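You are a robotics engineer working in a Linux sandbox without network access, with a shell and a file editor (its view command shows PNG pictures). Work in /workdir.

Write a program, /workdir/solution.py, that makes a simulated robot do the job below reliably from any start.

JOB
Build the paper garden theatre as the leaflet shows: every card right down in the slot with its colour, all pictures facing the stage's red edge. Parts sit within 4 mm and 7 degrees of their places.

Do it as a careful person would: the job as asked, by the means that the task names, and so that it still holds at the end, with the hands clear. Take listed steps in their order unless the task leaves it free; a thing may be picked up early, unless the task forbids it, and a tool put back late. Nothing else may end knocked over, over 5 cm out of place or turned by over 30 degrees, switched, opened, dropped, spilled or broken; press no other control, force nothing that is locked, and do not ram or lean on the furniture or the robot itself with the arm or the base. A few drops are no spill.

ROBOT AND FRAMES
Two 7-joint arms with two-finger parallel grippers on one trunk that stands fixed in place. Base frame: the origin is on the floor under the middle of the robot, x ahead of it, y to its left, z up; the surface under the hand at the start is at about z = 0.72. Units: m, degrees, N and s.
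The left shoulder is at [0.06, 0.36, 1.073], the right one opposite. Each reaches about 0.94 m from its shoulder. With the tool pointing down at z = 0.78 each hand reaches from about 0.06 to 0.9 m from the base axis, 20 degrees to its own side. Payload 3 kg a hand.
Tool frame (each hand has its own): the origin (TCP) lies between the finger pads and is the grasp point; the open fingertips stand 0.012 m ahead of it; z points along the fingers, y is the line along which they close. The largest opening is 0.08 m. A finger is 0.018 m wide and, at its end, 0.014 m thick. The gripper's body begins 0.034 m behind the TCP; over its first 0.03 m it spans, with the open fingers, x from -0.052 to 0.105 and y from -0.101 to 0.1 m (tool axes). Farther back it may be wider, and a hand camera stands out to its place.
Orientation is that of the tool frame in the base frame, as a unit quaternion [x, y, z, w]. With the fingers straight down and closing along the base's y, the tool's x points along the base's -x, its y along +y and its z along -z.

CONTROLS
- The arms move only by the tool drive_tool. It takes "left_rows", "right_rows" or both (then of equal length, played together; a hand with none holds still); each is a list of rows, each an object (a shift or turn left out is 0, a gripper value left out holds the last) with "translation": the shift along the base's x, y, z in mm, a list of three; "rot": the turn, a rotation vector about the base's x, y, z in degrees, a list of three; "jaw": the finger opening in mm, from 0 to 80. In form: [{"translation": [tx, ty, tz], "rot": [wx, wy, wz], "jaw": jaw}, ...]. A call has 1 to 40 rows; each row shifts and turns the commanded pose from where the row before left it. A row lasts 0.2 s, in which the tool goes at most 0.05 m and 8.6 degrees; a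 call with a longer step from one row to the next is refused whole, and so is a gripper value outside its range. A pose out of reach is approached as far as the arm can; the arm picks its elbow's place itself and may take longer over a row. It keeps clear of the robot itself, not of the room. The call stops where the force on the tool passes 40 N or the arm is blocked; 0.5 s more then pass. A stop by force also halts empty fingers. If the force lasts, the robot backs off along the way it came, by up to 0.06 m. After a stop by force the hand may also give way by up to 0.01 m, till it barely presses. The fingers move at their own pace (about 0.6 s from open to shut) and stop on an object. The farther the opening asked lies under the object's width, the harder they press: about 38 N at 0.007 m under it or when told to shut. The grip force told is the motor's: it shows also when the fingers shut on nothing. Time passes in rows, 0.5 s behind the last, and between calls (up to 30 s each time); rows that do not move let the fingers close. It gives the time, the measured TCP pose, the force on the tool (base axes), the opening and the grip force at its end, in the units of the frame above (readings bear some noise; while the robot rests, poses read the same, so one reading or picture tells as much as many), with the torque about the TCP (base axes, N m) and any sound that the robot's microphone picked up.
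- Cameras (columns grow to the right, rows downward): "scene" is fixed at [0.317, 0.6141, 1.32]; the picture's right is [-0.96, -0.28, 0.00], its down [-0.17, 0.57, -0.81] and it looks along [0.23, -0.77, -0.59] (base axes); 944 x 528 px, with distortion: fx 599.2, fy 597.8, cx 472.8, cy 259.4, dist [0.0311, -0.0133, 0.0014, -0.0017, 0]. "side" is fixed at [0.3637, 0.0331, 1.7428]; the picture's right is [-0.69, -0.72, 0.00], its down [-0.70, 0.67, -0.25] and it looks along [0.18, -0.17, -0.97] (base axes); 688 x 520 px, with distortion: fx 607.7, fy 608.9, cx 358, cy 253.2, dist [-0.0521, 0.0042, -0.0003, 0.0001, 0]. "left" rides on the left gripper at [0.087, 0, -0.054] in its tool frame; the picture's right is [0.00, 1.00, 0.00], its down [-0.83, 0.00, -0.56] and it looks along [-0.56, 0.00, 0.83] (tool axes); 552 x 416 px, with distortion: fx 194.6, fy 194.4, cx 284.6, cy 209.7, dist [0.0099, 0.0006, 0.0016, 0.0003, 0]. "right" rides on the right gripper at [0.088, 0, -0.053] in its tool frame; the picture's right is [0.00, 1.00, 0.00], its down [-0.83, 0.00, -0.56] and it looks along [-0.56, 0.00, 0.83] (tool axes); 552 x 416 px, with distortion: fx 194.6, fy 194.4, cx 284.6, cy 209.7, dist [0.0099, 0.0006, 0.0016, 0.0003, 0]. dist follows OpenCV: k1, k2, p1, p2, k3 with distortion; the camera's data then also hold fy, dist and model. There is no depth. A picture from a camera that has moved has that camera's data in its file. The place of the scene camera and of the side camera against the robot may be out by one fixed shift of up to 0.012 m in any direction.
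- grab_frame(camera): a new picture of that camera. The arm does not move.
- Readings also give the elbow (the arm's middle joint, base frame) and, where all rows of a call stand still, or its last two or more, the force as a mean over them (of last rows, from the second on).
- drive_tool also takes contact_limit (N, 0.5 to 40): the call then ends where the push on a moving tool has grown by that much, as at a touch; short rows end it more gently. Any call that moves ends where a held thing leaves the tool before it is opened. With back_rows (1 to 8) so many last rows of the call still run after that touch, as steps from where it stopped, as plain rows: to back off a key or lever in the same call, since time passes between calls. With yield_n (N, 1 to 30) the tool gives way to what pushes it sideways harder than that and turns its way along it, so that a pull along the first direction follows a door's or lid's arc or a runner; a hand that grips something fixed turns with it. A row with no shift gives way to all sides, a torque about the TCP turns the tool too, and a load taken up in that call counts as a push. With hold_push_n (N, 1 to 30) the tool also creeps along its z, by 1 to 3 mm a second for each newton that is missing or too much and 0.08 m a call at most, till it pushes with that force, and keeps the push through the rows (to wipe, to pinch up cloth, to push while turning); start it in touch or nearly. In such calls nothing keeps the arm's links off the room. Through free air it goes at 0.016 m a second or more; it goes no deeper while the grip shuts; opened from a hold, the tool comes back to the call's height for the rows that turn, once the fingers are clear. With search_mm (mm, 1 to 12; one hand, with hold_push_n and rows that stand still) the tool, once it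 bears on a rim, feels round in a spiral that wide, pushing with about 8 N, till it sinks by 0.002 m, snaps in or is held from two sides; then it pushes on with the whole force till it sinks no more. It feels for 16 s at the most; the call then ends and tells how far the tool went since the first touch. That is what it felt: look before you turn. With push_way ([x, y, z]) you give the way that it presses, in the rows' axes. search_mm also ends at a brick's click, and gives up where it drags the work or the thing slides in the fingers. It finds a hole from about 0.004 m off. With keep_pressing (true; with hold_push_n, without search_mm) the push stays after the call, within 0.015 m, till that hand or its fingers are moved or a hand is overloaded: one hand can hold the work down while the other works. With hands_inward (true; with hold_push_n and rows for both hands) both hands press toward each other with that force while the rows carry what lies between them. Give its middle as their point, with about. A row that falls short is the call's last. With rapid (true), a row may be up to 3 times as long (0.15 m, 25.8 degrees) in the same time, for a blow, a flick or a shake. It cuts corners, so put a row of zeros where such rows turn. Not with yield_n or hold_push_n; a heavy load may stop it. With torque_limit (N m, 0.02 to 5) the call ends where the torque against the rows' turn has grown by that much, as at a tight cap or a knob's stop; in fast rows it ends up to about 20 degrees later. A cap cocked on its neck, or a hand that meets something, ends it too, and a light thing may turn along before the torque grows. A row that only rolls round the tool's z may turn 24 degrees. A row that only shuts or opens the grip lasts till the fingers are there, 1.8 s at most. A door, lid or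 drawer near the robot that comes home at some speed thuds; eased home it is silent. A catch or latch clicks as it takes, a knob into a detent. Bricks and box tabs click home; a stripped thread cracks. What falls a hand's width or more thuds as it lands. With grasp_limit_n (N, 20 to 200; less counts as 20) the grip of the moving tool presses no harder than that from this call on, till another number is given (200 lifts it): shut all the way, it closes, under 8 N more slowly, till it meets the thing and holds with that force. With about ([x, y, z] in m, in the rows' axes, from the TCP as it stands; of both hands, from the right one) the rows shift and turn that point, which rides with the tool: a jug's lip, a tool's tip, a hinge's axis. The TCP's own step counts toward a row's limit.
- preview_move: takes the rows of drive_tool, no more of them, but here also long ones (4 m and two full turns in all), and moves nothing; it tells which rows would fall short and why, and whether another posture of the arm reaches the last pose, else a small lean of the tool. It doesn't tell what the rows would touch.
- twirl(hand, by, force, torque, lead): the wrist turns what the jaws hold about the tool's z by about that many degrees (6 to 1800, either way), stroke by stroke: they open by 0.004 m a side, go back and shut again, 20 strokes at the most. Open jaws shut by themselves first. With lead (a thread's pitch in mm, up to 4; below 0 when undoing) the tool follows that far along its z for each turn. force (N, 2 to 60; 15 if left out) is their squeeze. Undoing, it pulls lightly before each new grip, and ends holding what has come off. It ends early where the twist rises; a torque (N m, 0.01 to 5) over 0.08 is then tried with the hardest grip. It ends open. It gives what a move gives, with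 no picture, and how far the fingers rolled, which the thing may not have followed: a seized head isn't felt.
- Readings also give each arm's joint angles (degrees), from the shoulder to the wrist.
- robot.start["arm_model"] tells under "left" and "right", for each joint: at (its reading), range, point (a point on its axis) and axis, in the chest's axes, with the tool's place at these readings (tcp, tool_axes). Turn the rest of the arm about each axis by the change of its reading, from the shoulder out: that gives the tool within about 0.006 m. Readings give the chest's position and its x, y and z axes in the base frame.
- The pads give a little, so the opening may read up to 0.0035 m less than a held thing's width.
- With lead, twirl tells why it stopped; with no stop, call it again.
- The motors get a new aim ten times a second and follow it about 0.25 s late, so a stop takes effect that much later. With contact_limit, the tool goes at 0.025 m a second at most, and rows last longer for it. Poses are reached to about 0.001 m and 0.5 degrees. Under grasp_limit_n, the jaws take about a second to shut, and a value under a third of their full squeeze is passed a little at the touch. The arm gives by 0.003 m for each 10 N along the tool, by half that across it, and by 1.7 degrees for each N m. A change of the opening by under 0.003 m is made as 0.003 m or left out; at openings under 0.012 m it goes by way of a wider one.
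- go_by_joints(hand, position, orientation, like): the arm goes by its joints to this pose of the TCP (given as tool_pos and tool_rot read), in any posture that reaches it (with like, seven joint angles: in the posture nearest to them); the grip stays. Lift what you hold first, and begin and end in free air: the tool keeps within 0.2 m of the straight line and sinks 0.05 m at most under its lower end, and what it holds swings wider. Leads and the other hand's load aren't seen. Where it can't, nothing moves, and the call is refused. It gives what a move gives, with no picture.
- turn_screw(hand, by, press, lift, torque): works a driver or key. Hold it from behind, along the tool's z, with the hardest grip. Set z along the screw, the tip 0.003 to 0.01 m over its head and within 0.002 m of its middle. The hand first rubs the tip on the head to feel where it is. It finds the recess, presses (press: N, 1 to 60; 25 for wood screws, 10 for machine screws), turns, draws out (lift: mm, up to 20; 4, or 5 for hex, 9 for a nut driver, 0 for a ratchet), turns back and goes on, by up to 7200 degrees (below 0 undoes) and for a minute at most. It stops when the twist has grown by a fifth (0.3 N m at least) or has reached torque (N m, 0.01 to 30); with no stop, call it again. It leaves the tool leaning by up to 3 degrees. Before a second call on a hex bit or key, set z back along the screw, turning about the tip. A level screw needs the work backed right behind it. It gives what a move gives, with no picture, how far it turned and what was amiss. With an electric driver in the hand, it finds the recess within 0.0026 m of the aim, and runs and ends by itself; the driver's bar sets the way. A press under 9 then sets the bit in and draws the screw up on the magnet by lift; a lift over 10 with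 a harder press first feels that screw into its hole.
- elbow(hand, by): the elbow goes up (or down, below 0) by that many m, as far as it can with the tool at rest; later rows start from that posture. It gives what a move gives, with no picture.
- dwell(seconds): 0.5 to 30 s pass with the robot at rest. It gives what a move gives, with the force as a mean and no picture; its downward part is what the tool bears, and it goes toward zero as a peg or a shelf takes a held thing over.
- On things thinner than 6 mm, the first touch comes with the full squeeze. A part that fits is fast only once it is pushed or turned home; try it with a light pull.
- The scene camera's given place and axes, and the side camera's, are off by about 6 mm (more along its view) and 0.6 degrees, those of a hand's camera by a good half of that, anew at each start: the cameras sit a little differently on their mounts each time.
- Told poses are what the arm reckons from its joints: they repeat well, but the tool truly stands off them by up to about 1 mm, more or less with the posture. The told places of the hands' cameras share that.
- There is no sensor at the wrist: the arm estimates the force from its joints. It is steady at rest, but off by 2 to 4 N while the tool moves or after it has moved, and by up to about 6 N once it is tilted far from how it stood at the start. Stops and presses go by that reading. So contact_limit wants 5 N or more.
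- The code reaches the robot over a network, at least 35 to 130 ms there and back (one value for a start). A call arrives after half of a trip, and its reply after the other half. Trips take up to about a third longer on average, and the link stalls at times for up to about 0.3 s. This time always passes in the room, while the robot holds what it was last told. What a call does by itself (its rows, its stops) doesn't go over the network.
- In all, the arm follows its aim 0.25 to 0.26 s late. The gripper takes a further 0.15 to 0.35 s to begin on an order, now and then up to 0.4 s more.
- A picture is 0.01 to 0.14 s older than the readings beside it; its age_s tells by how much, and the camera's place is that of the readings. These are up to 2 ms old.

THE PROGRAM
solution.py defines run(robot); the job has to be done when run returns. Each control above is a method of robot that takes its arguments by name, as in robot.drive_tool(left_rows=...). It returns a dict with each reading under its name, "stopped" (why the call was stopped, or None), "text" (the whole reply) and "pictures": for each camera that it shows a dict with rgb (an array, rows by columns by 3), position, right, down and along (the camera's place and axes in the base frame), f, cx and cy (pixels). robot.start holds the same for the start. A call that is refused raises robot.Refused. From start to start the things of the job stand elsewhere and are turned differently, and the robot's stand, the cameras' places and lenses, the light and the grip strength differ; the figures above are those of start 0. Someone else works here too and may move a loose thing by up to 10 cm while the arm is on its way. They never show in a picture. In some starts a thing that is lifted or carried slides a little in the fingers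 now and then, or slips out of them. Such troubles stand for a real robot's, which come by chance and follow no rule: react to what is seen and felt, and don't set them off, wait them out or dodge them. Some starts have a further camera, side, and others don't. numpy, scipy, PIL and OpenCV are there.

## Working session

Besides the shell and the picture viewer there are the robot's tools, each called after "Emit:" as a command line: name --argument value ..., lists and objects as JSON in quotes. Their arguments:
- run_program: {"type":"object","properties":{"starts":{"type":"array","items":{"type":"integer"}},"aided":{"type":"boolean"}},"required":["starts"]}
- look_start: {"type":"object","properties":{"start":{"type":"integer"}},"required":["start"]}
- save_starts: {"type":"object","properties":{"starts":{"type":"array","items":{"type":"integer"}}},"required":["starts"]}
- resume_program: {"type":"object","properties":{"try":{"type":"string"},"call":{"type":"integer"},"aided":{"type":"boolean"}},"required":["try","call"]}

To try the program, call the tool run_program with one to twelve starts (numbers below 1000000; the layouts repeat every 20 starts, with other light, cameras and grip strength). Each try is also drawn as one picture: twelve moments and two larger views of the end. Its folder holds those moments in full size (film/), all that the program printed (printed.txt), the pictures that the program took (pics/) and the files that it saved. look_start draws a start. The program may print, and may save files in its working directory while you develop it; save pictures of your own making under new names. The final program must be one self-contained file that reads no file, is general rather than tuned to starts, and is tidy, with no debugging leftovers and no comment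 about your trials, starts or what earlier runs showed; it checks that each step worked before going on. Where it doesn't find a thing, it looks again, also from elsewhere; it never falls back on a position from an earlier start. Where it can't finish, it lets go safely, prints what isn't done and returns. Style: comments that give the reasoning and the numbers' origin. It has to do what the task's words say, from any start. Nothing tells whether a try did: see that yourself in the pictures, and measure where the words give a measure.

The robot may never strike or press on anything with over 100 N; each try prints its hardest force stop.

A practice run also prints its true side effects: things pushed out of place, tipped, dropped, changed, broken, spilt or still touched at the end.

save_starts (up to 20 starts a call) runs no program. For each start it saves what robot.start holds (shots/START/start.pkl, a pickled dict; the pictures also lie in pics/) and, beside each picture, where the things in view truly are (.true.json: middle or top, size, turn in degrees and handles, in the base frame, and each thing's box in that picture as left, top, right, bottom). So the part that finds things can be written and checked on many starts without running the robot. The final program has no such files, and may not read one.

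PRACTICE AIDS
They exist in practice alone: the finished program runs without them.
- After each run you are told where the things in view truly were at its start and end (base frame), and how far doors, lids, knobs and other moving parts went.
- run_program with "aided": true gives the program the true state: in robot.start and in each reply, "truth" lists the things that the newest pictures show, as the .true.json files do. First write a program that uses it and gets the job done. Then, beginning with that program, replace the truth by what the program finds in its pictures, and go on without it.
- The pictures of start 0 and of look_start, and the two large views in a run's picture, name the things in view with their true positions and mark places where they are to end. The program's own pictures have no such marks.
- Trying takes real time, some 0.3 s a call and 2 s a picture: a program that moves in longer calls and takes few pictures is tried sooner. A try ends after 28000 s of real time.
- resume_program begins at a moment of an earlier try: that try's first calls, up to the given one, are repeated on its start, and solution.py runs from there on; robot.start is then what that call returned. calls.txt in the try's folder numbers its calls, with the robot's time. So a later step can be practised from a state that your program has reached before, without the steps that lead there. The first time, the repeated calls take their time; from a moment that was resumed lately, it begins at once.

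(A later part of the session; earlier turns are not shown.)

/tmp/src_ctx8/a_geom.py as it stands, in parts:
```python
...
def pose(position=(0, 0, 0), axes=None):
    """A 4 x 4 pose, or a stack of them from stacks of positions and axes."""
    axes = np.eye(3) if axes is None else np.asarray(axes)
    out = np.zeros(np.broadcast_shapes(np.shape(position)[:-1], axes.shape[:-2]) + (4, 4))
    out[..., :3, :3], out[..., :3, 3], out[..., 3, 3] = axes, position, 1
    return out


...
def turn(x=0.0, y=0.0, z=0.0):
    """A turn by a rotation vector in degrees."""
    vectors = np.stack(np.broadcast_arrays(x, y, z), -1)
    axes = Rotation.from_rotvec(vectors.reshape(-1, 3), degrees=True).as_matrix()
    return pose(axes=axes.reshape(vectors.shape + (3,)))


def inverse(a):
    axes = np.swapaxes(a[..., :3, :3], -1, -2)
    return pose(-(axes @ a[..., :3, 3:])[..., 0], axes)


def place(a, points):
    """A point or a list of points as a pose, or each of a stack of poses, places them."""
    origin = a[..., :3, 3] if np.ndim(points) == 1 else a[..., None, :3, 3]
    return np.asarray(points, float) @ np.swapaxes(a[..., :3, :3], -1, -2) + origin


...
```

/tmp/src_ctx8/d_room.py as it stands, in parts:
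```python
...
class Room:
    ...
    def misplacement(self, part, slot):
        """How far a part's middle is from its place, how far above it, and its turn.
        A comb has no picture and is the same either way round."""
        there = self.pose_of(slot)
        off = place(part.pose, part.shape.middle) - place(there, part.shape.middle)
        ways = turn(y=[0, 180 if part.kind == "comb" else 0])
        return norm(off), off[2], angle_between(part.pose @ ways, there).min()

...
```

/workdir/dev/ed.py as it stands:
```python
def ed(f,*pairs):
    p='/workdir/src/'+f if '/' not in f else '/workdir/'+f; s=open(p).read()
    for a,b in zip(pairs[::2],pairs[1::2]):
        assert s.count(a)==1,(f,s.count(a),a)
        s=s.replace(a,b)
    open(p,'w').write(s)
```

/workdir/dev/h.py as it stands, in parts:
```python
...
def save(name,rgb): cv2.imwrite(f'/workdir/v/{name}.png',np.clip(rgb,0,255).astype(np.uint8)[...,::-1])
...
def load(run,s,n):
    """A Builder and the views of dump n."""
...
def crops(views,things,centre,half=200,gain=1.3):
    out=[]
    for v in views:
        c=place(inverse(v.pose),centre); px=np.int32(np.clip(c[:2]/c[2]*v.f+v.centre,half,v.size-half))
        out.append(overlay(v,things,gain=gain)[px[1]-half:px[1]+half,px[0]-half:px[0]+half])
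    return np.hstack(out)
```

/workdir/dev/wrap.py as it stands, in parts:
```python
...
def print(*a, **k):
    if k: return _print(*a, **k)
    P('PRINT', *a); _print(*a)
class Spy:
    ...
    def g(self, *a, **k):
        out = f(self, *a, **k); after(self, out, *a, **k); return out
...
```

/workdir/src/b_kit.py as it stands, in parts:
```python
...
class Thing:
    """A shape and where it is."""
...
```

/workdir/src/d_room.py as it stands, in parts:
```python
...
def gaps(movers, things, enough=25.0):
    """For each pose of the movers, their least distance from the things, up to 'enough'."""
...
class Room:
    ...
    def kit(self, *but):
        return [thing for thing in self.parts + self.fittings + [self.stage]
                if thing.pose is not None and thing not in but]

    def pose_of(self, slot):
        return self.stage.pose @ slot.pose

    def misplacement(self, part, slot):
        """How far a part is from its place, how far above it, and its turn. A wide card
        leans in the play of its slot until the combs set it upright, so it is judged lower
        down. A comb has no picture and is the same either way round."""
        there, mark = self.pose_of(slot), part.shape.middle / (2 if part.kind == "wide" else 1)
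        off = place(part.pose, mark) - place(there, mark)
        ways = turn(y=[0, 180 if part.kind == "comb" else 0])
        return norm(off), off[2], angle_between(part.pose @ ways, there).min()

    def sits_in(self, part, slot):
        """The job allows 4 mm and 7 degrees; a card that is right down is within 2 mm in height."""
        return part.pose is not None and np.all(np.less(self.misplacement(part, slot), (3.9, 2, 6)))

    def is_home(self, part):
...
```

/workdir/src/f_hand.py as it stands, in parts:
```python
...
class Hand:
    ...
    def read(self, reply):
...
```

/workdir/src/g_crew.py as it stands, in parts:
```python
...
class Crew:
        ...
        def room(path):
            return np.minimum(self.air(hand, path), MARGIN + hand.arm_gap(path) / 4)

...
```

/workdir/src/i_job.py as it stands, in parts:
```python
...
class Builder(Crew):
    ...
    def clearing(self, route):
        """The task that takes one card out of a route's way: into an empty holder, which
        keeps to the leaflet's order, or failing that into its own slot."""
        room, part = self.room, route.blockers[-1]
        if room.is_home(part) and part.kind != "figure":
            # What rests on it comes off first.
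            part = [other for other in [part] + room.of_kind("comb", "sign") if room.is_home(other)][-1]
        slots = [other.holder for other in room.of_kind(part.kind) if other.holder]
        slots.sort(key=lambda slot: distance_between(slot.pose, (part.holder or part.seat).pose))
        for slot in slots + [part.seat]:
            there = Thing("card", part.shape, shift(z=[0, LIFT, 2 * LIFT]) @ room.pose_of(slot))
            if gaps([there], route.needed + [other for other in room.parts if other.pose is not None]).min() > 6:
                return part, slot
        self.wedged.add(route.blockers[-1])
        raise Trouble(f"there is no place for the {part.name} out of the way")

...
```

Emit:
run_program --starts '[201,207,215,203]' --aided true

```text
start 201: the program ran to its end; ended at 2043 s after 940 calls; force stops 0; side effects: none; picture: runs/028_start201/film.png
truly, at the start (base frame, m): card rose middle [0.615, -0.16, 0.756], turned -90.0 degrees; card tulip middle [0.615, -0.228, 0.757], turned -90.0 degrees; card daisy middle [0.615, -0.296, 0.757], turned -90.0 degrees; card lupin middle [0.615, -0.364, 0.758], turned -90.0 degrees; card toadstool middle [0.69, -0.16, 0.75], turned -90.0 degrees; card bird middle [0.69, -0.228, 0.753], turned -90.0 degrees; card butterfly middle [0.69, -0.296, 0.756], turned -90.0 degrees; card watering can middle [0.69, -0.364, 0.747], turned -90.0 degrees; card clipped tree middle [0.765, -0.16, 0.758], turned -90.0 degrees; card gate middle [0.765, -0.228, 0.749], turned -90.0 degrees; card backdrop middle [0.842, 0.18, 0.782], turned -90.0 degrees; card arch middle [0.668, 0.18, 0.782], turned -90.0 degrees; card arch middle [0.784, 0.18, 0.782], turned -90.0 degrees; card arch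 middle [0.61, 0.18, 0.782], turned -90.0 degrees; card arch middle [0.726, 0.18, 0.782], turned -90.0 degrees; card comb middle [0.73, 0.295, 0.742], turned 0.0 degrees
truly, at the end (base frame, m): card rose middle [0.607, -0.161, 0.756], turned -89.0 degrees; card tulip middle [0.609, -0.229, 0.757], turned -89.0 degrees; card daisy middle [0.611, -0.297, 0.757], turned -89.0 degrees; card lupin middle [0.612, -0.365, 0.758], turned -89.0 degrees; card toadstool middle [0.682, -0.159, 0.75], turned -89.0 degrees; card bird middle [0.684, -0.227, 0.753], turned -89.0 degrees; card butterfly middle [0.686, -0.295, 0.756], turned -89.0 degrees; card watering can middle [0.687, -0.363, 0.747], turned -89.0 degrees; card clipped tree middle [0.757, -0.157, 0.758], turned -89.0 degrees; card gate middle [0.759, -0.225, 0.749], turned -89.0 degrees; card backdrop middle [0.829, 0.186, 0.739], turned -89.0 degrees; card arch middle [0.645, 0.169, 0.74], turned -89.0 degrees; card arch middle [0.699, 0.133, 0.743], turned -76.0 degrees; card arch middle [0.717, -0.018, 0.787], turned -89.0 degrees; card arch middle [0.687, -0.019, 0.787], turned -89.0 degrees; card comb middle [0.712, 0.297, 0.742], turned 1.0 degrees
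the backdrop slipped out of the test; looking again
the yellow arch slipped out of the test; looking again
there is no way to get the pink arch from where it is into its slot; looking again
there is no way to get the yellow arch from where it is into its slot; looking again
the backdrop is not quite where it was; looking again
the sign is not where it was; looking again
the sign is not where it was; looking again
the sign is not where it was; looking again
the sign is not where it was; looking again
the sign is not where it was; looking again
the sign is not where it was; looking again
the sign is not where it was; looking again
the green arch slipped out of the test; looking again
there is no place for the purple arch out of the way; looking again
there is no way to get the green arch from where it is into its slot; looking again
there is no place for the purple arch out of the way; looking again
the yellow arch is not quite where it was; looking again
the yellow arch is not quite where it was; looking again
Not done: bird, tree, butterfly, lupin, tulip, daisy, watering can, toadstool, rose, gate, backdrop, green arch, yellow arch, right comb, left comb, sign

start 207: the program ran to its end; ended at 1058 s after 539 calls; force stops 0; side effects: none; picture: runs/028_start207/film.png
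truly, at the start (base frame, m): card rose middle [0.415, -0.26, 0.756], turned -90.0 degrees; card tulip middle [0.415, -0.328, 0.757], turned -90.0 degrees; card daisy middle [0.415, -0.396, 0.757], turned -90.0 degrees; card lupin middle [0.415, -0.464, 0.758], turned -90.0 degrees; card toadstool middle [0.49, -0.26, 0.75], turned -90.0 degrees; card bird middle [0.49, -0.328, 0.753], turned -90.0 degrees; card butterfly middle [0.49, -0.396, 0.756], turned -90.0 degrees; card watering can middle [0.49, -0.464, 0.747], turned -90.0 degrees; card clipped tree middle [0.565, -0.26, 0.758], turned -90.0 degrees; card gate middle [0.565, -0.328, 0.749], turned -90.0 degrees; card backdrop middle [0.642, 0.08, 0.782], turned -90.0 degrees; card arch middle [0.468, 0.08, 0.782], turned -90.0 degrees; card arch middle [0.584, 0.08, 0.782], turned -90.0 degrees; card arch middle [0.41, 0.08, 0.782], turned -90.0 degrees; card arch middle [0.526, 0.08, 0.782], turned -90.0 degrees; card comb middle [0.53, 0.195, 0.742], turned 0.0 degrees
truly, at the end (base frame, m): card rose middle [0.409, -0.261, 0.756], turned -89.0 degrees; card tulip middle [0.411, -0.329, 0.757], turned -89.0 degrees; card daisy middle [0.412, -0.397, 0.757], turned -89.0 degrees; card lupin middle [0.413, -0.465, 0.758], turned -89.0 degrees; card toadstool middle [0.484, -0.259, 0.75], turned -89.0 degrees; card bird middle [0.486, -0.327, 0.753], turned -89.0 degrees; card butterfly middle [0.487, -0.395, 0.756], turned -89.0 degrees; card watering can middle [0.488, -0.463, 0.747], turned -89.0 degrees; card clipped tree middle [0.559, -0.258, 0.758], turned -89.0 degrees; card gate middle [0.561, -0.326, 0.749], turned -89.0 degrees; card backdrop middle [0.611, -0.118, 0.786], turned -89.0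 degrees; card arch middle [0.581, -0.118, 0.786], turned -89.0 degrees; card arch middle [0.551, -0.119, 0.786], turned -89.0 degrees; card arch middle [0.521, -0.119, 0.786], turned -89.0 degrees; card arch middle [0.489, -0.12, 0.787], turned -89.0 degrees; card comb middle [0.517, 0.196, 0.742], turned 1.0 degrees
the backdrop slipped out of the test; looking again
the green arch slipped out of the test; looking again
there is no way to get the purple arch from where it is into its slot; looking again
there is no way to get the green arch from where it is into its slot; looking again
the yellow arch slipped out of the test; looking again
the purple arch is 4.3 mm and 0.0 degrees off; looking again
the pink arch is 4.1 mm and 0.0 degrees off; looking again
Not done: bird, tree, butterfly, lupin, tulip, daisy, watering can, toadstool, rose, gate, right comb, left comb, sign

start 215: the program ran to its end; ended at 1043 s after 539 calls; force stops 0; side effects: none; picture: runs/028_start215/film.png
truly, at the start (base frame, m): card rose middle [0.465, -0.36, 0.756], turned -90.0 degrees; card tulip middle [0.465, -0.428, 0.757], turned -90.0 degrees; card daisy middle [0.465, -0.496, 0.757], turned -90.0 degrees; card lupin middle [0.465, -0.564, 0.758], turned -90.0 degrees; card toadstool middle [0.54, -0.36, 0.75], turned -90.0 degrees; card bird middle [0.54, -0.428, 0.753], turned -90.0 degrees; card butterfly middle [0.54, -0.496, 0.756], turned -90.0 degrees; card watering can middle [0.54, -0.564, 0.747], turned -90.0 degrees; card clipped tree middle [0.615, -0.36, 0.758], turned -90.0 degrees; card gate middle [0.615, -0.428, 0.749], turned -90.0 degrees; card backdrop middle [0.692, -0.02, 0.782], turned -90.0 degrees; card arch middle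 [0.518, -0.02, 0.782], turned -90.0 degrees; card arch middle [0.634, -0.02, 0.782], turned -90.0 degrees; card arch middle [0.46, -0.02, 0.782], turned -90.0 degrees; card arch middle [0.576, -0.02, 0.782], turned -90.0 degrees; card comb middle [0.58, 0.095, 0.742], turned 0.0 degrees
truly, at the end (base frame, m): card rose middle [0.459, -0.361, 0.756], turned -89.0 degrees; card tulip middle [0.46, -0.429, 0.757], turned -89.0 degrees; card daisy middle [0.462, -0.497, 0.757], turned -89.0 degrees; card lupin middle [0.463, -0.565, 0.758], turned -89.0 degrees; card toadstool middle [0.534, -0.359, 0.75], turned -89.0 degrees; card bird middle [0.535, -0.427, 0.753], turned -89.0 degrees; card butterfly middle [0.537, -0.495, 0.756], turned -89.0 degrees; card watering can middle [0.538, -0.563, 0.747], turned -89.0 degrees; card clipped tree middle [0.609, -0.357, 0.758], turned -89.0 degrees; card gate middle [0.61, -0.425, 0.749], turned -89.0 degrees; card backdrop middle [0.661, -0.217, 0.786], turned -89.0 degrees; card arch middle [0.631, -0.217, 0.786], turned -89.0 degrees; card arch middle [0.599, -0.218, 0.787], turned -89.0 degrees; card arch middle [0.573, -0.218, 0.787], turned -89.0 degrees; card arch middle [0.541, -0.219, 0.786], turned -89.0 degrees; card comb middle [0.566, 0.097, 0.742], turned 1.0 degrees
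the backdrop slipped out of the test; looking again
the green arch slipped out of the test; looking again
there is no way to get the purple arch from where it is into its slot; looking again
there is no way to get the green arch from where it is into its slot; looking again
the left hand doesn't get there; looking again
the yellow arch slipped out of the test; looking again
Not done: bird, tree, butterfly, lupin, tulip, daisy, watering can, toadstool, rose, gate, right comb, left comb, sign

start 203: the program ran to its end; ended at 1030 s after 502 calls; force stops 0; side effects: none; picture: runs/028_start203/film.png
truly, at the start (base frame, m): card rose middle [0.615, -0.31, 0.756], turned -90.0 degrees; card tulip middle [0.615, -0.378, 0.757], turned -90.0 degrees; card daisy middle [0.615, -0.446, 0.757], turned -90.0 degrees; card lupin middle [0.615, -0.514, 0.758], turned -90.0 degrees; card toadstool middle [0.69, -0.31, 0.75], turned -90.0 degrees; card bird middle [0.69, -0.378, 0.753], turned -90.0 degrees; card butterfly middle [0.69, -0.446, 0.756], turned -90.0 degrees; card watering can middle [0.69, -0.514, 0.747], turned -90.0 degrees; card clipped tree middle [0.765, -0.31, 0.758], turned -90.0 degrees; card gate middle [0.765, -0.378, 0.749], turned -90.0 degrees; card backdrop middle [0.842, 0.03, 0.782], turned -90.0 degrees; card arch middle [0.668, 0.03, 0.782], turned -90.0 degrees; card arch middle [0.784, 0.03, 0.782], turned -90.0 degrees; card arch middle [0.61, 0.03, 0.782], turned -90.0 degrees; card arch middle [0.726, 0.03, 0.782], turned -90.0 degrees; card comb middle [0.73, 0.145, 0.742], turned 0.0 degrees
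truly, at the end (base frame, m): card rose middle [0.609, -0.31, 0.756], turned -89.0 degrees; card tulip middle [0.611, -0.378, 0.757], turned -89.0 degrees; card daisy middle [0.612, -0.446, 0.757], turned -89.0 degrees; card lupin middle [0.613, -0.514, 0.758], turned -89.0 degrees; card toadstool middle [0.684, -0.309, 0.75], turned -89.0 degrees; card bird middle [0.686, -0.377, 0.753], turned -89.0 degrees; card butterfly middle [0.687, -0.445, 0.756], turned -89.0 degrees; card watering can middle [0.688, -0.513, 0.747], turned -89.0 degrees; card clipped tree middle [0.759, -0.307, 0.758], turned -89.0 degrees; card gate middle [0.76, -0.375, 0.749], turned -89.0 degrees; card backdrop middle [0.833, 0.03, 0.739], turned -88.0 degrees; card arch middle [0.782, -0.167, 0.786], turned -89.0 degrees; card arch middle [0.752, -0.168, 0.786], turned -89.0 degrees; card arch middle [0.722, -0.168, 0.787], turned -89.0 degrees; card arch middle [0.69, -0.169, 0.787], turned -89.0 degrees; card comb middle [0.716, 0.147, 0.742], turned 1.0 degrees
the backdrop slipped out of the test; looking again
there is no way to get the backdrop from where it is into its slot; looking again
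there is no way to get the backdrop from where it is into its slot; looking again
there is no way to get the backdrop from where it is into its slot; looking again
the green arch slipped out of the test; looking again
there is no way to get the purple arch from where it is into its slot; looking again
there is no way to get the green arch from where it is into its slot; looking again
the yellow arch slipped out of the test; looking again
Not done: bird, tree, butterfly, lupin, tulip, daisy, watering can, toadstool, rose, gate, backdrop, right comb, left comb, sign
```

```bash
cd /workdir; python3 dev/dig.py 28 | cut -c1-330; grep -h "NUDGE" runs/028_*/log.txt | cut -c1-200
```

```text
== 8_start201
  CLEAR backdrop yellow arch : Rl3 Rl3 @159<backdrop slipped out of test> t45 Rl18k50
  CLEAR yellow arch pink arch : Rl3 t2 @216<yellow arch slipped out of test> t22 Rl3>r3
  CLEAR backdrop sign : @241<there is no way to get pink arch> @245<there is no way to get yellow arch> Rl19k50 m30:14 Rl20k50>r3 m32:11 @256<backdrop is not quite where it was> Rl21k65>r3
  GIVEUP backdrop : Rr3 Rr3 took s0 @297<sign is not where it was> Rr3 took s0 @353<sign is not where it was> Rr3 Rr3 took s0 @411<sign is not where it was> Rr3 took s1 @467<sign is not where it was> Rr3 took s0 @523<sign is not where it was> Rr3 Rr3 took s0 @580<sign is not where it was> Rr3 took s0 @636<sign is not where it wa
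  CLEAR green arch pink arch : Rl3 @664<green arch slipped out of test> t72 Rr35>l3 @690<there is no place for purple arch out of way> @694<there is no way to get green arch> t26 Rr35>l3 @719<there is no place for purple arch out of way> Rl35>r3
  HOME pink arch None : Rl3 m108:3 Rl3 m110:3 took s0 t3
  CLEAR yellow arch sign : Rl3 m115:39 Rl28>r3 m117:34 @778<yellow arch is not quite where it was> Rl28>r3 m120:24 Rl20k50>r3 m122:5 @793<yellow arch is not quite where it was> Rr19k50
  CLEAR sign sign : @816UNWT @850UNWT @885UNWT Rr3
  END 551 MB 981 cpu @940<Not done: bird, tree, butterfly, lupin, tulip, daisy, watering can, toadstool, rose, gate, backdrop, green arch, yellow arch, right comb, left comb, sign>
== 8_start203
  GIVEUP backdrop : Rl3>r3 Rl3>r3 @165<backdrop slipped out of test> t90 @195<there is no way to get backdrop> @204<there is no way to get backdrop> @212<there is no way to get backdrop>
  CLEAR green arch purple arch : Rr3 @244<green arch slipped out of test> t21 Rr3
  HOME green arch None : @275<there is no way to get purple arch> @279<there is no way to get green arch> t21 t26 Rr3 Rr3 took s1
  HOME yellow arch None : Rr3 Rr3 @362<yellow arch slipped out of test> t14 Rr3 took s0
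  END 601 MB 341 cpu @502<Not done: bird, tree, butterfly, lupin, tulip, daisy, watering can, toadstool, rose, gate, backdrop, right comb, left comb, sign>
== 8_start207
  HOME backdrop None : Rr3 @136<backdrop slipped out of test> t18 Rr3 took s1
  CLEAR green arch purple arch : Rr3 @228<green arch slipped out of test> t21 Rr3
  HOME green arch None : @258<there is no way to get purple arch> @262<there is no way to get green arch> t21 t26 Rr3 took s1
  HOME yellow arch None : Rr3 @342<yellow arch slipped out of test> t19 Rl3>r3 took t25 took s0
  HOME purple arch None : Rr3 t2 took s0 t3 @459<purple arch is 4.3 mm and 0.0 degrees off> Rr3 m61:3 took s1
  HOME pink arch None : Rr3 t1 took s0 t2 @527<pink arch is 4.1 mm and 0.0 degrees off> Rr3
  END 533 MB 252 cpu @539<Not done: bird, tree, butterfly, lupin, tulip, daisy, watering can, toadstool, rose, gate, right comb, left comb, sign>
== 8_start215
  HOME backdrop None : Rr3 @152<backdrop slipped out of test> t18 Rr3 took s1
  CLEAR green arch purple arch : Rr3 @243<green arch slipped out of test> t22 Rr3
  HOME green arch None : @275<there is no way to get purple arch> @280<there is no way to get green arch> t22 t26 Rr3 @307<left hand doesn't get there> Rr3 @319UNWT took s0
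  HOME yellow arch None : Rr3 @377<yellow arch slipped out of test> t72 Rl28>r3 took t19 took s0 t2
  END 561 MB 289 cpu @539<Not done: bird, tree, butterfly, lupin, tulip, daisy, watering can, toadstool, rose, gate, right comb, left comb, sign>
[715 1460s 1652r] NUDGED green arch
[200 399s 498r] NUDGE FAILED there is no room to push the backdrop
[208 437s 547r] NUDGE FAILED there is no room to push the backdrop
[216 474s 600r] NUDGE FAILED there is no room to push the backdrop
[300 667s 806r] NUDGED green arch
[282 597s 680r] NUDGED green arch
[300 601s 726r] NUDGED green arch
```

```bash
cd /workdir; cat > /tmp/e9.py <<'EOF'
exec(open('/workdir/dev/ed.py').read())
ed('d_room.py','''        """How far a part is from its place, how far above it, and its turn. A wide card
        leans in the play of its slot until the combs set it upright, so it is judged lower
        down. A comb has no picture and is the same either way round."""
        there, mark = self.pose_of(slot), part.shape.middle / (2 if part.kind == "wide" else 1)
        off = place(part.pose, mark) - place(there, mark)
''','''        """How far a part's middle is from its place, how far above it, and its turn.
        A comb has no picture and is the same either way round."""
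        there = self.pose_of(slot)
        off = place(part.pose, part.shape.middle) - place(there, part.shape.middle)
''','''        """The job allows 4 mm and 7 degrees; a card that is right down is within 2 mm in height."""
        return part.pose is not None and np.all(np.less(self.misplacement(part, slot), (3.9, 2, 6)))
''','''        """The job allows 4 mm and 7 degrees. A wide card that is right down leans in the play
        of its slot, by up to 6 mm at its top, until the combs set it upright."""
        limits = 6 if part.kind == "wide" else 3.9, 2, 6
        return part.pose is not None and np.all(np.less(self.misplacement(part, slot), limits))
''')
ed('i_job.py','''        keeps to the leaflet's order, or failing that into its own slot."""''','''        keeps to the leaflet's order, or failing that into its own slot in the stage."""''',
'''        for slot in slots + [part.seat]:''','''        for slot in slots + [part.seat] * (part.kind in ("figure", "wide")):''')
EOF
python3 /tmp/e9.py; grep -n "noroute" runs/028_start203/log.txt | head -2; grep "measure" runs/028_start201/log.txt | grep -i "backdrop\|yellow" | cut -c1-200 | sed -n '4,12p'; cat > dev/t36.py <<'EOF'
exec(open('dev/h.py').read())
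import re
n=int(re.search(r'noroute (\d+)',open('runs/028_start203/log.txt').read())[1])
B,_,part,D=load(28,203,n); own=inverse(B.room.stage.pose)@part.pose
print(own[:3],place(own,part.shape.middle),[(t.name,float(g.round(1))) for t in B.room.kit(part)+B.room.furniture for g in gaps([Thing('',part.shape,part.pose[None])],[t]) if g<20])
B,views,part,D=load(28,201,30); w=D['out']; T=[t for t in D['truth'] if 'backdrop' in t['name']][0]; print(T); print(place(w,part.shape.middle), w[:3,:3])
save('a',crops(views,[Thing('',part.shape,w)],place(w,part.shape.middle),300))
EOF
python3 dev/t36.py
```

```text
25:[195 370s 479r] noroute 18 backdrop
34:[204 408s 528r] noroute 21 backdrop
[202 391s 500r]   measure 19 yellow arch [ 0.2 -0.3 -0.4  2.3  0.  -0. ] e0.69 c0.42 v0.85 [0.86, 0.76] err [ 0.4 -0.  -0.1] true yaw -90.0 tilt 2 z [0.726, 0.839]
[204 394s 503r]   measure 20 yellow arch [ 0.  -0.1 -0.1  0.1  0.   0. ] e0.69 c0.41 v0.84 [0.86, 0.76, 0.2] err [ 0.5 -0.  -0.2] true yaw -90.0 tilt 2 z [0.726, 0.839]
[241 474s 609r]   measure 23 yellow arch [-0.1 -5.2  3.1 -3.   0.6  0.5] e0.74 c0.67 v0.41 [0.64, 0.52, -0.0, 0.08, 0.57, 0.43, 0.85, 0.67] err [0.3 0.6 0.8] true yaw -89.0 tilt 22 z [0.726, 0.832]
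[254 524s 679r]   measure 30 backdrop [ -11.5   92.4   14.8   -3.1    9.3 -168.3] e0.21 c0.63 v1.00 [0.4, 0.59] err [-14.1  -0.4   9.5] true yaw -89.0 tilt 90 z [0.738, 0.741]
[256 531s 686r]   measure 32 backdrop [ -2.2  14.7  29.5 -22.5   6.8  -4.3] e0.29 c0.63 v0.98 [0.51, 0.64, 0.49] err [-10.8  -2.1  -2.7] true yaw -89.0 tilt 90 z [0.738, 0.741]
[715 1460s 1652r]   measure 102 yellow arch [ 0.4 -1.2 -5.9  3.  -0.2  0.1] e0.74 c0.64 v0.72 [0.98, 0.95] err [0.3 0.6 1.3] true yaw -89.0 tilt 26 z [0.726, 0.829]
[773 1638s 1888r]   measure 115 yellow arch [ 16.  120.2  23.2   9.2 -17.7 169.2] e0.28 c0.53 v0.99 [0.56, 0.21] err [22.2  8.9 38.7] true yaw -76.0 tilt 83 z [0.736, 0.753]
[778 1655s 1904r]   measure 117 yellow arch [  6.8 110.7   0.4  -1.2  15.4 178.1] e0.27 c0.57 v0.96 [0.55, 0.44, 0.45] err [12.3 12.7 34.3] true yaw -76.0 tilt 83 z [0.736, 0.753]
[790 1683s 1930r]   measure 120 yellow arch [  11.5  109.9   22.5    4.1   19.3 -178.5] e0.31 c0.64 v0.99 [0.53, 0.64] err [ 8.7  0.7 23.7] true yaw -76.0 tilt 83 z [0.736, 0.753]
[[  0.    -1.    -0.   140.53]
 [ -1.    -0.    -0.   195.86]
 [  0.     0.    -1.    -3.73]] [ 83.9  195.68  -3.73] [('yellow arch', 0.2), ('holder', 3.1), ('holder', 2.5), ('board', 11.8), ('table', 17.8), ('leaflet', 8.2)]
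{'name': 'card backdrop', 'centre': [0.83, 0.186, 0.739], 'size': [0.144, 0.003, 0.113], 'yaw': -89.0, 'tilt': 90, 'foot_top_z': [0.738, 0.741]}
[815.94 185.61 748.51] [[ 0.1   0.78 -0.62]
 [ 0.98 -0.18 -0.07]
 [-0.16 -0.6  -0.78]]
```

View /workdir/v/a.png

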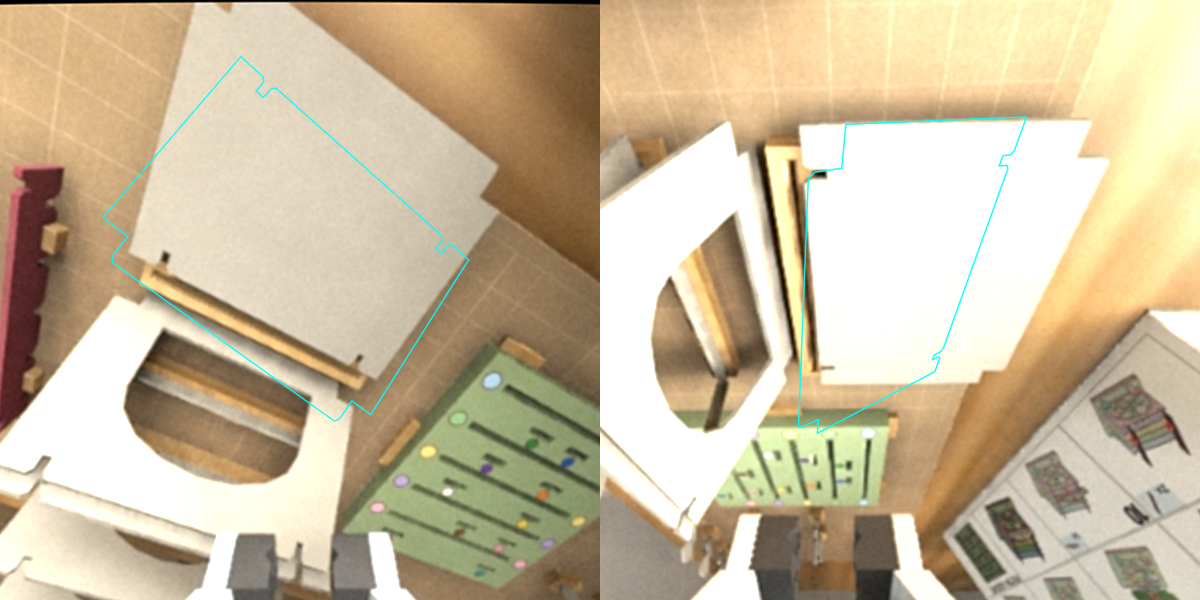

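```bash
cd /workdir && wc -l src/* && cat dev/mk.sh && cat src/0_head.py 2>/dev/null; cat src/a_geom.py | head -150
```

```text
    86 src/a_geom.py
   307 src/b_kit.py
   312 src/c_vision.py
   179 src/d_room.py
   118 src/e_grips.py
   203 src/f_hand.py
   466 src/g_crew.py
   155 src/h_route.py
   427 src/i_job.py
  2253 total
#!/bin/bash
# mk.sh [extra dev files]: builds solution.py
cd /workdir; cat src/[0a-z]_*.py "$@" > solution.py; python3 -m py_compile solution.py; wc -l solution.py
import contextlib
import copy
import itertools
from collections import namedtuple

import cv2
import numpy as np
from scipy.optimize import least_squares, linear_sum_assignment
from scipy.spatial.transform import Rotation

# ---------------------------------------------------------------------------
# Poses
# ---------------------------------------------------------------------------


def pose(position=(0, 0, 0), axes=None):
    """A 4 x 4 pose, or a stack of them from stacks of positions and axes."""
    axes = np.eye(3) if axes is None else np.asarray(axes)
    out = np.zeros(np.broadcast_shapes(np.shape(position)[:-1], axes.shape[:-2]) + (4, 4))
    out[..., :3, :3], out[..., :3, 3], out[..., 3, 3] = axes, position, 1
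    return out


def shift(x=0.0, y=0.0, z=0.0):
    return pose(np.stack(np.broadcast_arrays(x, y, z), -1))


def turn(x=0.0, y=0.0, z=0.0):
    """A turn by a rotation vector in degrees."""
    vectors = np.stack(np.broadcast_arrays(x, y, z), -1)
    axes = Rotation.from_rotvec(vectors.reshape(-1, 3), degrees=True).as_matrix()
    return pose(axes=axes.reshape(vectors.shape + (3,)))


def inverse(a):
    axes = np.swapaxes(a[..., :3, :3], -1, -2)
    return pose(-(axes @ a[..., :3, 3:])[..., 0], axes)


def place(a, points):
    """A point or a list of points as a pose, or each of a stack of poses, places them."""
    origin = a[..., :3, 3] if np.ndim(points) == 1 else a[..., None, :3, 3]
    return np.asarray(points, float) @ np.swapaxes(a[..., :3, :3], -1, -2) + origin


def step(six):
    """Three shifts and three turns as a pose."""
    six = np.moveaxis(six, -1, 0)
    return shift(*six[:3]) @ turn(*six[3:])


def six_of(a):
    turned = Rotation.from_matrix(a[..., :3, :3]).as_rotvec(degrees=True)
    return np.concatenate([a[..., :3, 3], turned], -1)


def norm(v):
    return np.linalg.norm(v, axis=-1)


def dot(a, b):
    return (a * b).sum(-1)


def unit(v):
    return v / np.maximum(norm(v), 1e-9)[..., None]


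def arccos(c):
    return np.degrees(np.arccos(np.clip(c, -1, 1)))


def wrapped(degrees):
    return (degrees + 180) % 360 - 180


def angle_between(a, b):
    return arccos(((a[..., :3, :3] * b[..., :3, :3]).sum((-1, -2)) - 1) / 2)


def distance_between(a, b):
    return norm(a[..., :3, 3] - b[..., :3, 3])


def grid(*ranges):
    return np.stack(np.meshgrid(*ranges, indexing="ij"), -1).reshape(-1, len(ranges))
```

```bash
cd /workdir && cat src/b_kit.py
```

```text
# ---------------------------------------------------------------------------
# The kit. Sizes and colours are the printed kit's own, measured on its cards.
# A card's frame: x to the right as its picture is seen, y up from its foot,
# z out of the picture. The stage's frame: origin on its top in the middle of
# the third long slot, x away from the red edge, z up.
# ---------------------------------------------------------------------------

CARD = 3.0            # thickness of every card
TAB = 13.0            # the tab that goes into a slot
STAGE_HEIGHT = 17.0   # the stage's top over the board
BOARD = 6.0           # the board's top over the table
RASTER = 4            # cells per mm of a drawn shape

CREAM, WOOD, LAWN = (235, 226, 204), (177, 146, 109), (175, 190, 144)
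LEAF, BARK = (88, 140, 78), (116, 80, 58)


def oval(x, y, a, b=None, angle=0.0, start=0.0, end=360.0):
    t = np.radians(np.linspace(start, end, 33))
    points = np.c_[a * np.cos(t), (b or a) * np.sin(t), 0 * t]
    return place(turn(z=angle), points)[:, :2] + (x, y)


def box(x0, x1, y0, y1):
    return np.array([(x0, y0), (x1, y0), (x1, y1), (x0, y1)], float)


def mirrored(half):
    half = np.array(half, float)
    return np.vstack([half, half[::-1] * (-1, 1)])


def petals(y, count, first, ring, a, b):
    angles = first + np.arange(count) * 360 / count
    return [oval(ring * np.cos(np.radians(t)), y + ring * np.sin(np.radians(t)), a, b, t)
            for t in angles]


def notch(x, y, depth, mouth):
    """A 3.6 mm cut with a chamfered mouth; depth above 0 cuts upward."""
    way, lip = np.sign(depth), mouth / 2 - 1.8
    return mirrored([(mouth / 2, -way), (mouth / 2, 0), (1.8, way * lip), (1.8, depth)]) + (x, y)


def along_edge(ring, spacing):
    """Evenly spaced points on a closed line, and its direction at each."""
    ring = np.vstack([ring, ring[:1]])
    run = np.r_[0, np.cumsum(np.linalg.norm(np.diff(ring, axis=0), axis=1))]
    count = max(int(run[-1] / spacing), 4)
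    at = (np.arange(count) + 0.5) * run[-1] / count
    sides = np.minimum(np.searchsorted(run, at), len(ring) - 1)
    points = np.c_[np.interp(at, run, ring[:, 0]), np.interp(at, run, ring[:, 1])]
    return points, unit(ring[sides] - ring[sides - 1])


def at_level(points, z=0.0):
    return np.c_[points, np.full(len(points), z)]


def chroma(rgb):
    """Colour without brightness: red against green, yellow against blue."""
    r, g, b = np.moveaxis(np.log(np.asarray(rgb, np.float32) + 12), -1, 0)
    return np.stack([r - g, (r + g) / 2 - b], -1)


class Shape:
    """A flat shape of some thickness, with a picture on its +z face."""

    def __init__(self, plain, cuts=(), paint=(), border=0.0, lines=(), colour=CREAM,
                 back=CREAM, faces=(-CARD / 2, CARD / 2)):
        self.faces, self.back = faces, chroma(back)
        self.corner = np.vstack(list(plain) + [s for _, art in paint for s in art]).min(0) - 12
        size = self.cell(np.vstack(list(plain) + [s for _, art in paint for s in art]).max(0) + 12)
        solid = np.zeros(size[::-1].astype(int), np.uint8)
        picture = np.full(solid.shape + (3,), colour, np.uint8)
        for ink, art in paint:
            self.fill(picture, art, ink)
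            self.fill(solid, art, 1)
        # A small card is cut out round its figure, leaving a border, above the tab.
        self.lines = list(lines) + (self.rings_of(solid) if border else [])
        solid = np.uint8(cv2.distanceTransform(1 - solid, cv2.DIST_L2, 5) < border * RASTER)
        solid[:int(self.cell((0, TAB))[1] + 0.5)] = 0
        self.fill(solid, plain, 1)
        cv2.drawContours(solid, cv2.findContours(solid, cv2.RETR_EXTERNAL, 1)[0], -1, 1, -1)
        self.fill(solid, cuts, 0)
        self.rings = self.rings_of(solid)
        self.distance = (cv2.distanceTransform(1 - solid, cv2.DIST_L2, 5)
                         - cv2.distanceTransform(solid, cv2.DIST_L2, 5)) / RASTER
        self.low, self.high = np.vstack(self.rings).min(0), np.vstack(self.rings).max(0)
        self.middle = np.r_[(self.low + self.high) / 2, np.mean(faces)]
        self.span = np.linalg.norm(self.high - self.low)
        self.radius = np.hypot(self.span, faces[1] - faces[0]) / 2
        self.edges = {"coarse": self.edge_points(self.span / 16),
                      "fine": self.edge_points(min(self.span / 45, 3.0))}
        colours_at = lambda points: chroma(picture[tuple(self.cell(points).astype(int).T[::-1])])
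        self.spots = self.inner_points(np.sqrt(solid.sum() / 45) / RASTER, 1.0)
        self.colours = colours_at(self.spots)
        dense = self.inner_points(self.span / 40, 1.0)
        self.painted = at_level(dense[norm(colours_at(dense) - self.back) > 0.25])
        # Points on the rims, for clearances.
        rim = np.vstack([along_edge(ring, 4.0)[0] for ring in self.rings])
        levels = np.linspace(*faces, 2 + int((faces[1] - faces[0]) / 10))
        self.skin = np.vstack([at_level(rim, z) for z in levels])
        self.wires = ([at_level(ring, z) for ring in self.rings for z in faces]
                      + [at_level(line, faces[1]) for line in lines])

    def cell(self, points):
        return (np.asarray(points) - self.corner) * RASTER

    def fill(self, image, polygons, value):
        for polygon in polygons:
            cv2.fillPoly(image, [np.round(16 * (self.cell(polygon) - 0.5)).astype(np.int32)],
                         value, shift=4)

    def rings_of(self, image):
        return [(cv2.approxPolyDP(ring, 1.0, True)[:, 0] + 0.5) / RASTER + self.corner
                for ring in cv2.findContours(image, cv2.RETR_LIST, 1)[0] if len(ring) > 10 * RASTER]

    def outside(self, points):
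        """Distance of points from the outline, in its plane; below 0 inside."""
        cells = self.cell(points[..., :2])
        near = np.clip(cells, 0, np.array(self.distance.shape[::-1]) - 1)
        return (self.distance[near[..., 1].astype(int), near[..., 0].astype(int)]
                + np.linalg.norm(cells - near, axis=-1) / RASTER)

    def gap(self, points):
        """Distance of points from the solid."""
        return np.maximum(self.outside(points), np.maximum(self.faces[0] - points[..., 2],
                                                           points[..., 2] - self.faces[1]))

    def inner_points(self, spacing, margin):
        points = grid(*(np.arange(a + spacing / 2, b, spacing) for a, b in zip(self.low, self.high)))
        return points[self.outside(points) < -margin]

    def edge_points(self, spacing):
        """Points and directions of the cut edge and of printed lines, which of them are
        printed, and the way that a card's cut wall faces there."""
        walks = [along_edge(ring, spacing) for ring in self.rings + self.lines]
        points, ways = (np.vstack(a) for a in zip(*walks))
        printed = np.concatenate([np.full(len(w[0]), i >= len(self.rings)) for i, w in enumerate(walks)])
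        walls = np.c_[ways[:, 1], -ways[:, 0]]
        walls *= np.sign(self.outside(points + walls) - self.outside(points - walls))[:, None]
        # The foot of a thick plate is blurred by its shadow.
        return points, ways, printed, walls * ~printed[:, None] * (np.ptp(self.faces) <= CARD)


def figure(*paint):
    foot = mirrored([(6.8, 0), (8, 2), (8, TAB), (10, TAB), (10, TAB + 3)])
    return Shape([foot], paint=paint, border=1.5)


def flower(*head):
    stalk = [box(-1.9, 1.9, 12, 40), oval(-6.1, 24.6, 9.3, 4, -56), oval(6.1, 26.2, 9.9, 4, 56)]
    return figure((LEAF, stalk), *head)


def wide_card(colour, window=None, paint=()):
    outline = mirrored([(58.5, 0), (60, 2.5), (60, TAB), (72, TAB), (72, 113)])
    cuts = [notch(x, 113, -8, 7) for x in (-56, 56)]
    if window:
        half, top = window
        cuts.append(np.vstack([[(-half, 20), (half, 20)], oval(0, 62, half, top - 62, end=180)]))
    return Shape([outline], cuts, paint, colour=colour)


def comb():
    cuts = [notch(x, 0, 11, 12) for x in range(-60, 61, 30)] + [notch(x, 32, -8, 7) for x in (-69, 69)]
    return Shape([box(-76, 76, 0, 32)], cuts, colour=(125, 62, 62), back=(125, 62, 62))


class Block:
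    """A plain box that is only kept clear of and not looked for."""

    def __init__(self, x0, x1, y0, y1, z0, z1):
        self.low, self.high, self.faces = np.array([x0, y0]), np.array([x1, y1]), (z0, z1)
        first, last = np.array([x0, y0, z0]), np.array([x1, y1, z1])
        self.middle, self.half = (first + last) / 2, (last - first) / 2
        self.radius = norm(self.half)
        self.skin = np.vstack([grid(*(np.linspace(a, b, min(2 + int((b - a) / 8), 20) if i == edge else 2)
                                      for i, (a, b) in enumerate(zip(first, last))))
                               for edge in range(3)])
        self.wires = [at_level(box(x0, x1, y0, y1), z) for z in (z0, (z0 + z1) / 2, z1)] + [
            at_level(box(x0, x1, z0, z1), y)[:, [0, 2, 1]] for y in (y0, y1)]

    def outside(self, points):
        return (np.abs(points[..., :2] - self.middle[:2]) - self.half[:2]).max(-1)

    def gap(self, points):
        beyond = np.abs(points - self.middle) - self.half
        return norm(np.maximum(beyond, 0)) + np.minimum(beyond.max(-1), 0)


# A card that stands on the stage's top with its picture toward the red edge.
UPRIGHT = pose(axes=[[0, 0, -1], [-1, 0, 0], [0, 1, 0]])


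class Thing:
    """A shape and where it is."""

    def __init__(self, name, shape, where=None):
        self.name, self.shape, self.pose = name, shape, where


# A place for a part in the stage's frame, and how far the part sinks into it.
Slot = namedtuple("Slot", "pose entry")


class Part(Thing):
    """A card of the kit. Its pose is None while it isn't known."""

    def __init__(self, name, kind, shape, seat):
        super().__init__(name, shape)
        self.kind, self.seat = kind, seat
        self.holder = None    # the slot that it came from
        self.last = None      # where it was known to be before
        self.slipped = None   # where it last slipped out of a hand


def kit_parts():
    """The parts in the leaflet's order; each slot is the one with the part's colour."""
    cards = [
        ("bird", 45, -17, figure(
            (BARK, [box(-3.9, 3.9, TAB, 32)]),
            ((66, 108, 175), [oval(0, 39, 9.9, 7.9, 15), oval(6.9, 48, 5.3),
                              [(-15, 49), (-15, 41.7), (-9.4, 37), (-8.7, 42.4)]]),
            ((228, 158, 60), [[(10.6, 50), (14.7, 48.4), (10.6, 46.5)]]))),
        ("tree", 45, 16, figure(
            ((176, 98, 62), [mirrored([(6, TAB), (7.9, 24)])]),
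            (BARK, [box(-1.8, 1.8, 24, 38)]),
            ((58, 112, 58), [oval(0, 49.1, 12.8)]))),
        ("butterfly", 15, -26, flower(
            ((214, 116, 42), [oval(s * 8.4, 52.8, 8, 5.7, s * 45) for s in (-1, 1)]
             + [oval(s * 6.2, 42, 5.2, 4.2, -s * 45) for s in (-1, 1)]),
            ((62, 46, 38), [oval(0, 47.3, 1.7, 8.8)]))),
        ("lupin", 15, 27, flower(
            ((128, 88, 160), [mirrored([(8, 32), (10.2, 36), (4.6, 60.5), (3, 62)])]))),
        ("tulip", -15, -36, flower(
            ((218, 176, 50), [oval(s * 5.1, 49.4, 5.5, 10.8, -s * 12) for s in (-1, 0, 1)]))),
        ("daisy", -15, 36, flower(
            ((240, 238, 232), petals(48.2, 10, 0, 7.5, 5.5, 2.9)),
            ((218, 170, 45), [oval(0, 48.2, 3.9)]))),
        ("watering can", -78, -50, figure(
            ((62, 150, 150), [box(-9, 7, TAB, 40), oval(-9, 28.2, 6.1, 6.7), oval(13, 37.2, 2.2),
                              [(7, 19.5), (15, 36.3), (11, 38), (7, 28)]]))),
        ("toadstool", -78, 45, figure(
            ((218, 200, 156), [box(-6, 6, TAB, 32)]),
            ((175, 68, 60), [oval(0, 31.2, 15, end=180)]))),
        ("rose", -45, -41, flower(
            ((212, 126, 148), petals(47.2, 5, 90, 6.7, 5.8, 5.8) + [oval(0, 47.2, 5)]))),
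        ("gate", -45, 0, figure(
            ((140, 94, 58), [mirrored([(3.3, TAB), (3.3, 40), (0, 44.6)]) + (x, 0)
                             for x in (-11.4, -3.8, 3.8, 11.4)]))),
        ("backdrop", 60, 0, wide_card((165, 198, 222), paint=[
            ((140, 180, 105), [box(-72, 72, 0, 54)])])),
        ("green arch", 30, 0, wide_card((140, 185, 120), (37, 87))),
        ("yellow arch", 0, 0, wide_card((232, 208, 110), (44, 91))),
        ("purple arch", -30, 0, wide_card((180, 152, 205), (52, 94))),
        ("pink arch", -60, 0, wide_card((235, 160, 175), (59, 98))),
    ]
    parts = [Part(name, "figure" if shape.span < 100 else "wide", shape, Slot(shift(x, y, -TAB) @ UPRIGHT, TAB))
             for name, x, y, shape in cards]
    # The wide cards stand 100 mm over the stage. A comb's 11 mm notches go into
    # their 8 mm ones, and the sign's 8 mm notches into the combs' 8 mm ones.
    for name, y in (("right comb", -56), ("left comb", 56)):
        parts.append(Part(name, "comb", comb(), Slot(shift(0, y, 80.5) @ turn(z=90) @ UPRIGHT, 19.5)))
    sign = Shape([box(-69, 69, 0, 22), oval(0, 22, 50, 18, end=180)],
                 [notch(x, 0, 8, 7) for x in (-56, 56)],
                 [((215, 110, 125), [oval(x, 13, 7) for x in (-39, 39)] + [oval(0, 29, 5)])],
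                 lines=[oval(x, 13, 7) for x in (-39, 39)])
    return parts + [Part("sign", "sign", sign, Slot(shift(-69, 0, 96.5) @ UPRIGHT, 16.0))]


def stage_shape(parts):
    """The stage with its coloured dots, which lie symmetric and so measure best."""
    dots, slots = [], []
    for part in parts:
        x, y = part.seat.pose[:2, 3]
        if part.kind == "figure":
            dots.append(oval(x - 8, y, 4.2))
            slots.append(box(x - 2, x + 2, y - 9, y + 9))
        elif part.kind == "wide":
            dots += [oval(x, -71, 5.3), oval(x, 71, 5.3)]
            slots.append(box(x - 2, x + 2, -61, 61))
    shape = Shape([box(-95, 75, -80, 80)], lines=dots, colour=LAWN, faces=(-STAGE_HEIGHT, 0))
    shape.wires += map(at_level, slots)
    return shape


# The gripper, in its tool frame, from the robot's description; a finger thickens
# from 14 mm at its pad toward its root. Profiles are drawn in the tool's y and z.
PROFILE = pose(axes=[[0, 0, 1], [1, 0, 0], [0, 1, 0]])
SIDES = turn(z=[0, 180])
FINGERTIP = 12.0
FINGER = Shape([[(0, FINGERTIP), (14, FINGERTIP), (14, -4), (24, -20), (29, -34), (0, -34)]],
               faces=(-9.5, 9.5))
PALM = Block(-101, 101, -100, -34, -33, 33)
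BRACKETS = Block(-32, 32, -95, -34, -52, 105)
WRIST = Block(-60, 60, -270, -100, -60, 60)
PAD = np.array([(x, 0, z) for x in (-7, -3.5, 0, 3.5, 7) for z in (-3, 0, 3, 6, 9)], float)


def gripper(tool, jaw):
    """The solids of a gripper; its camera sits inside the last one."""
    fingers = [Thing("finger", FINGER, tool @ side @ shift(y=jaw / 2) @ PROFILE) for side in SIDES]
    return fingers + [Thing("hand", shape, tool @ PROFILE) for shape in (PALM, WRIST, BRACKETS)]
```

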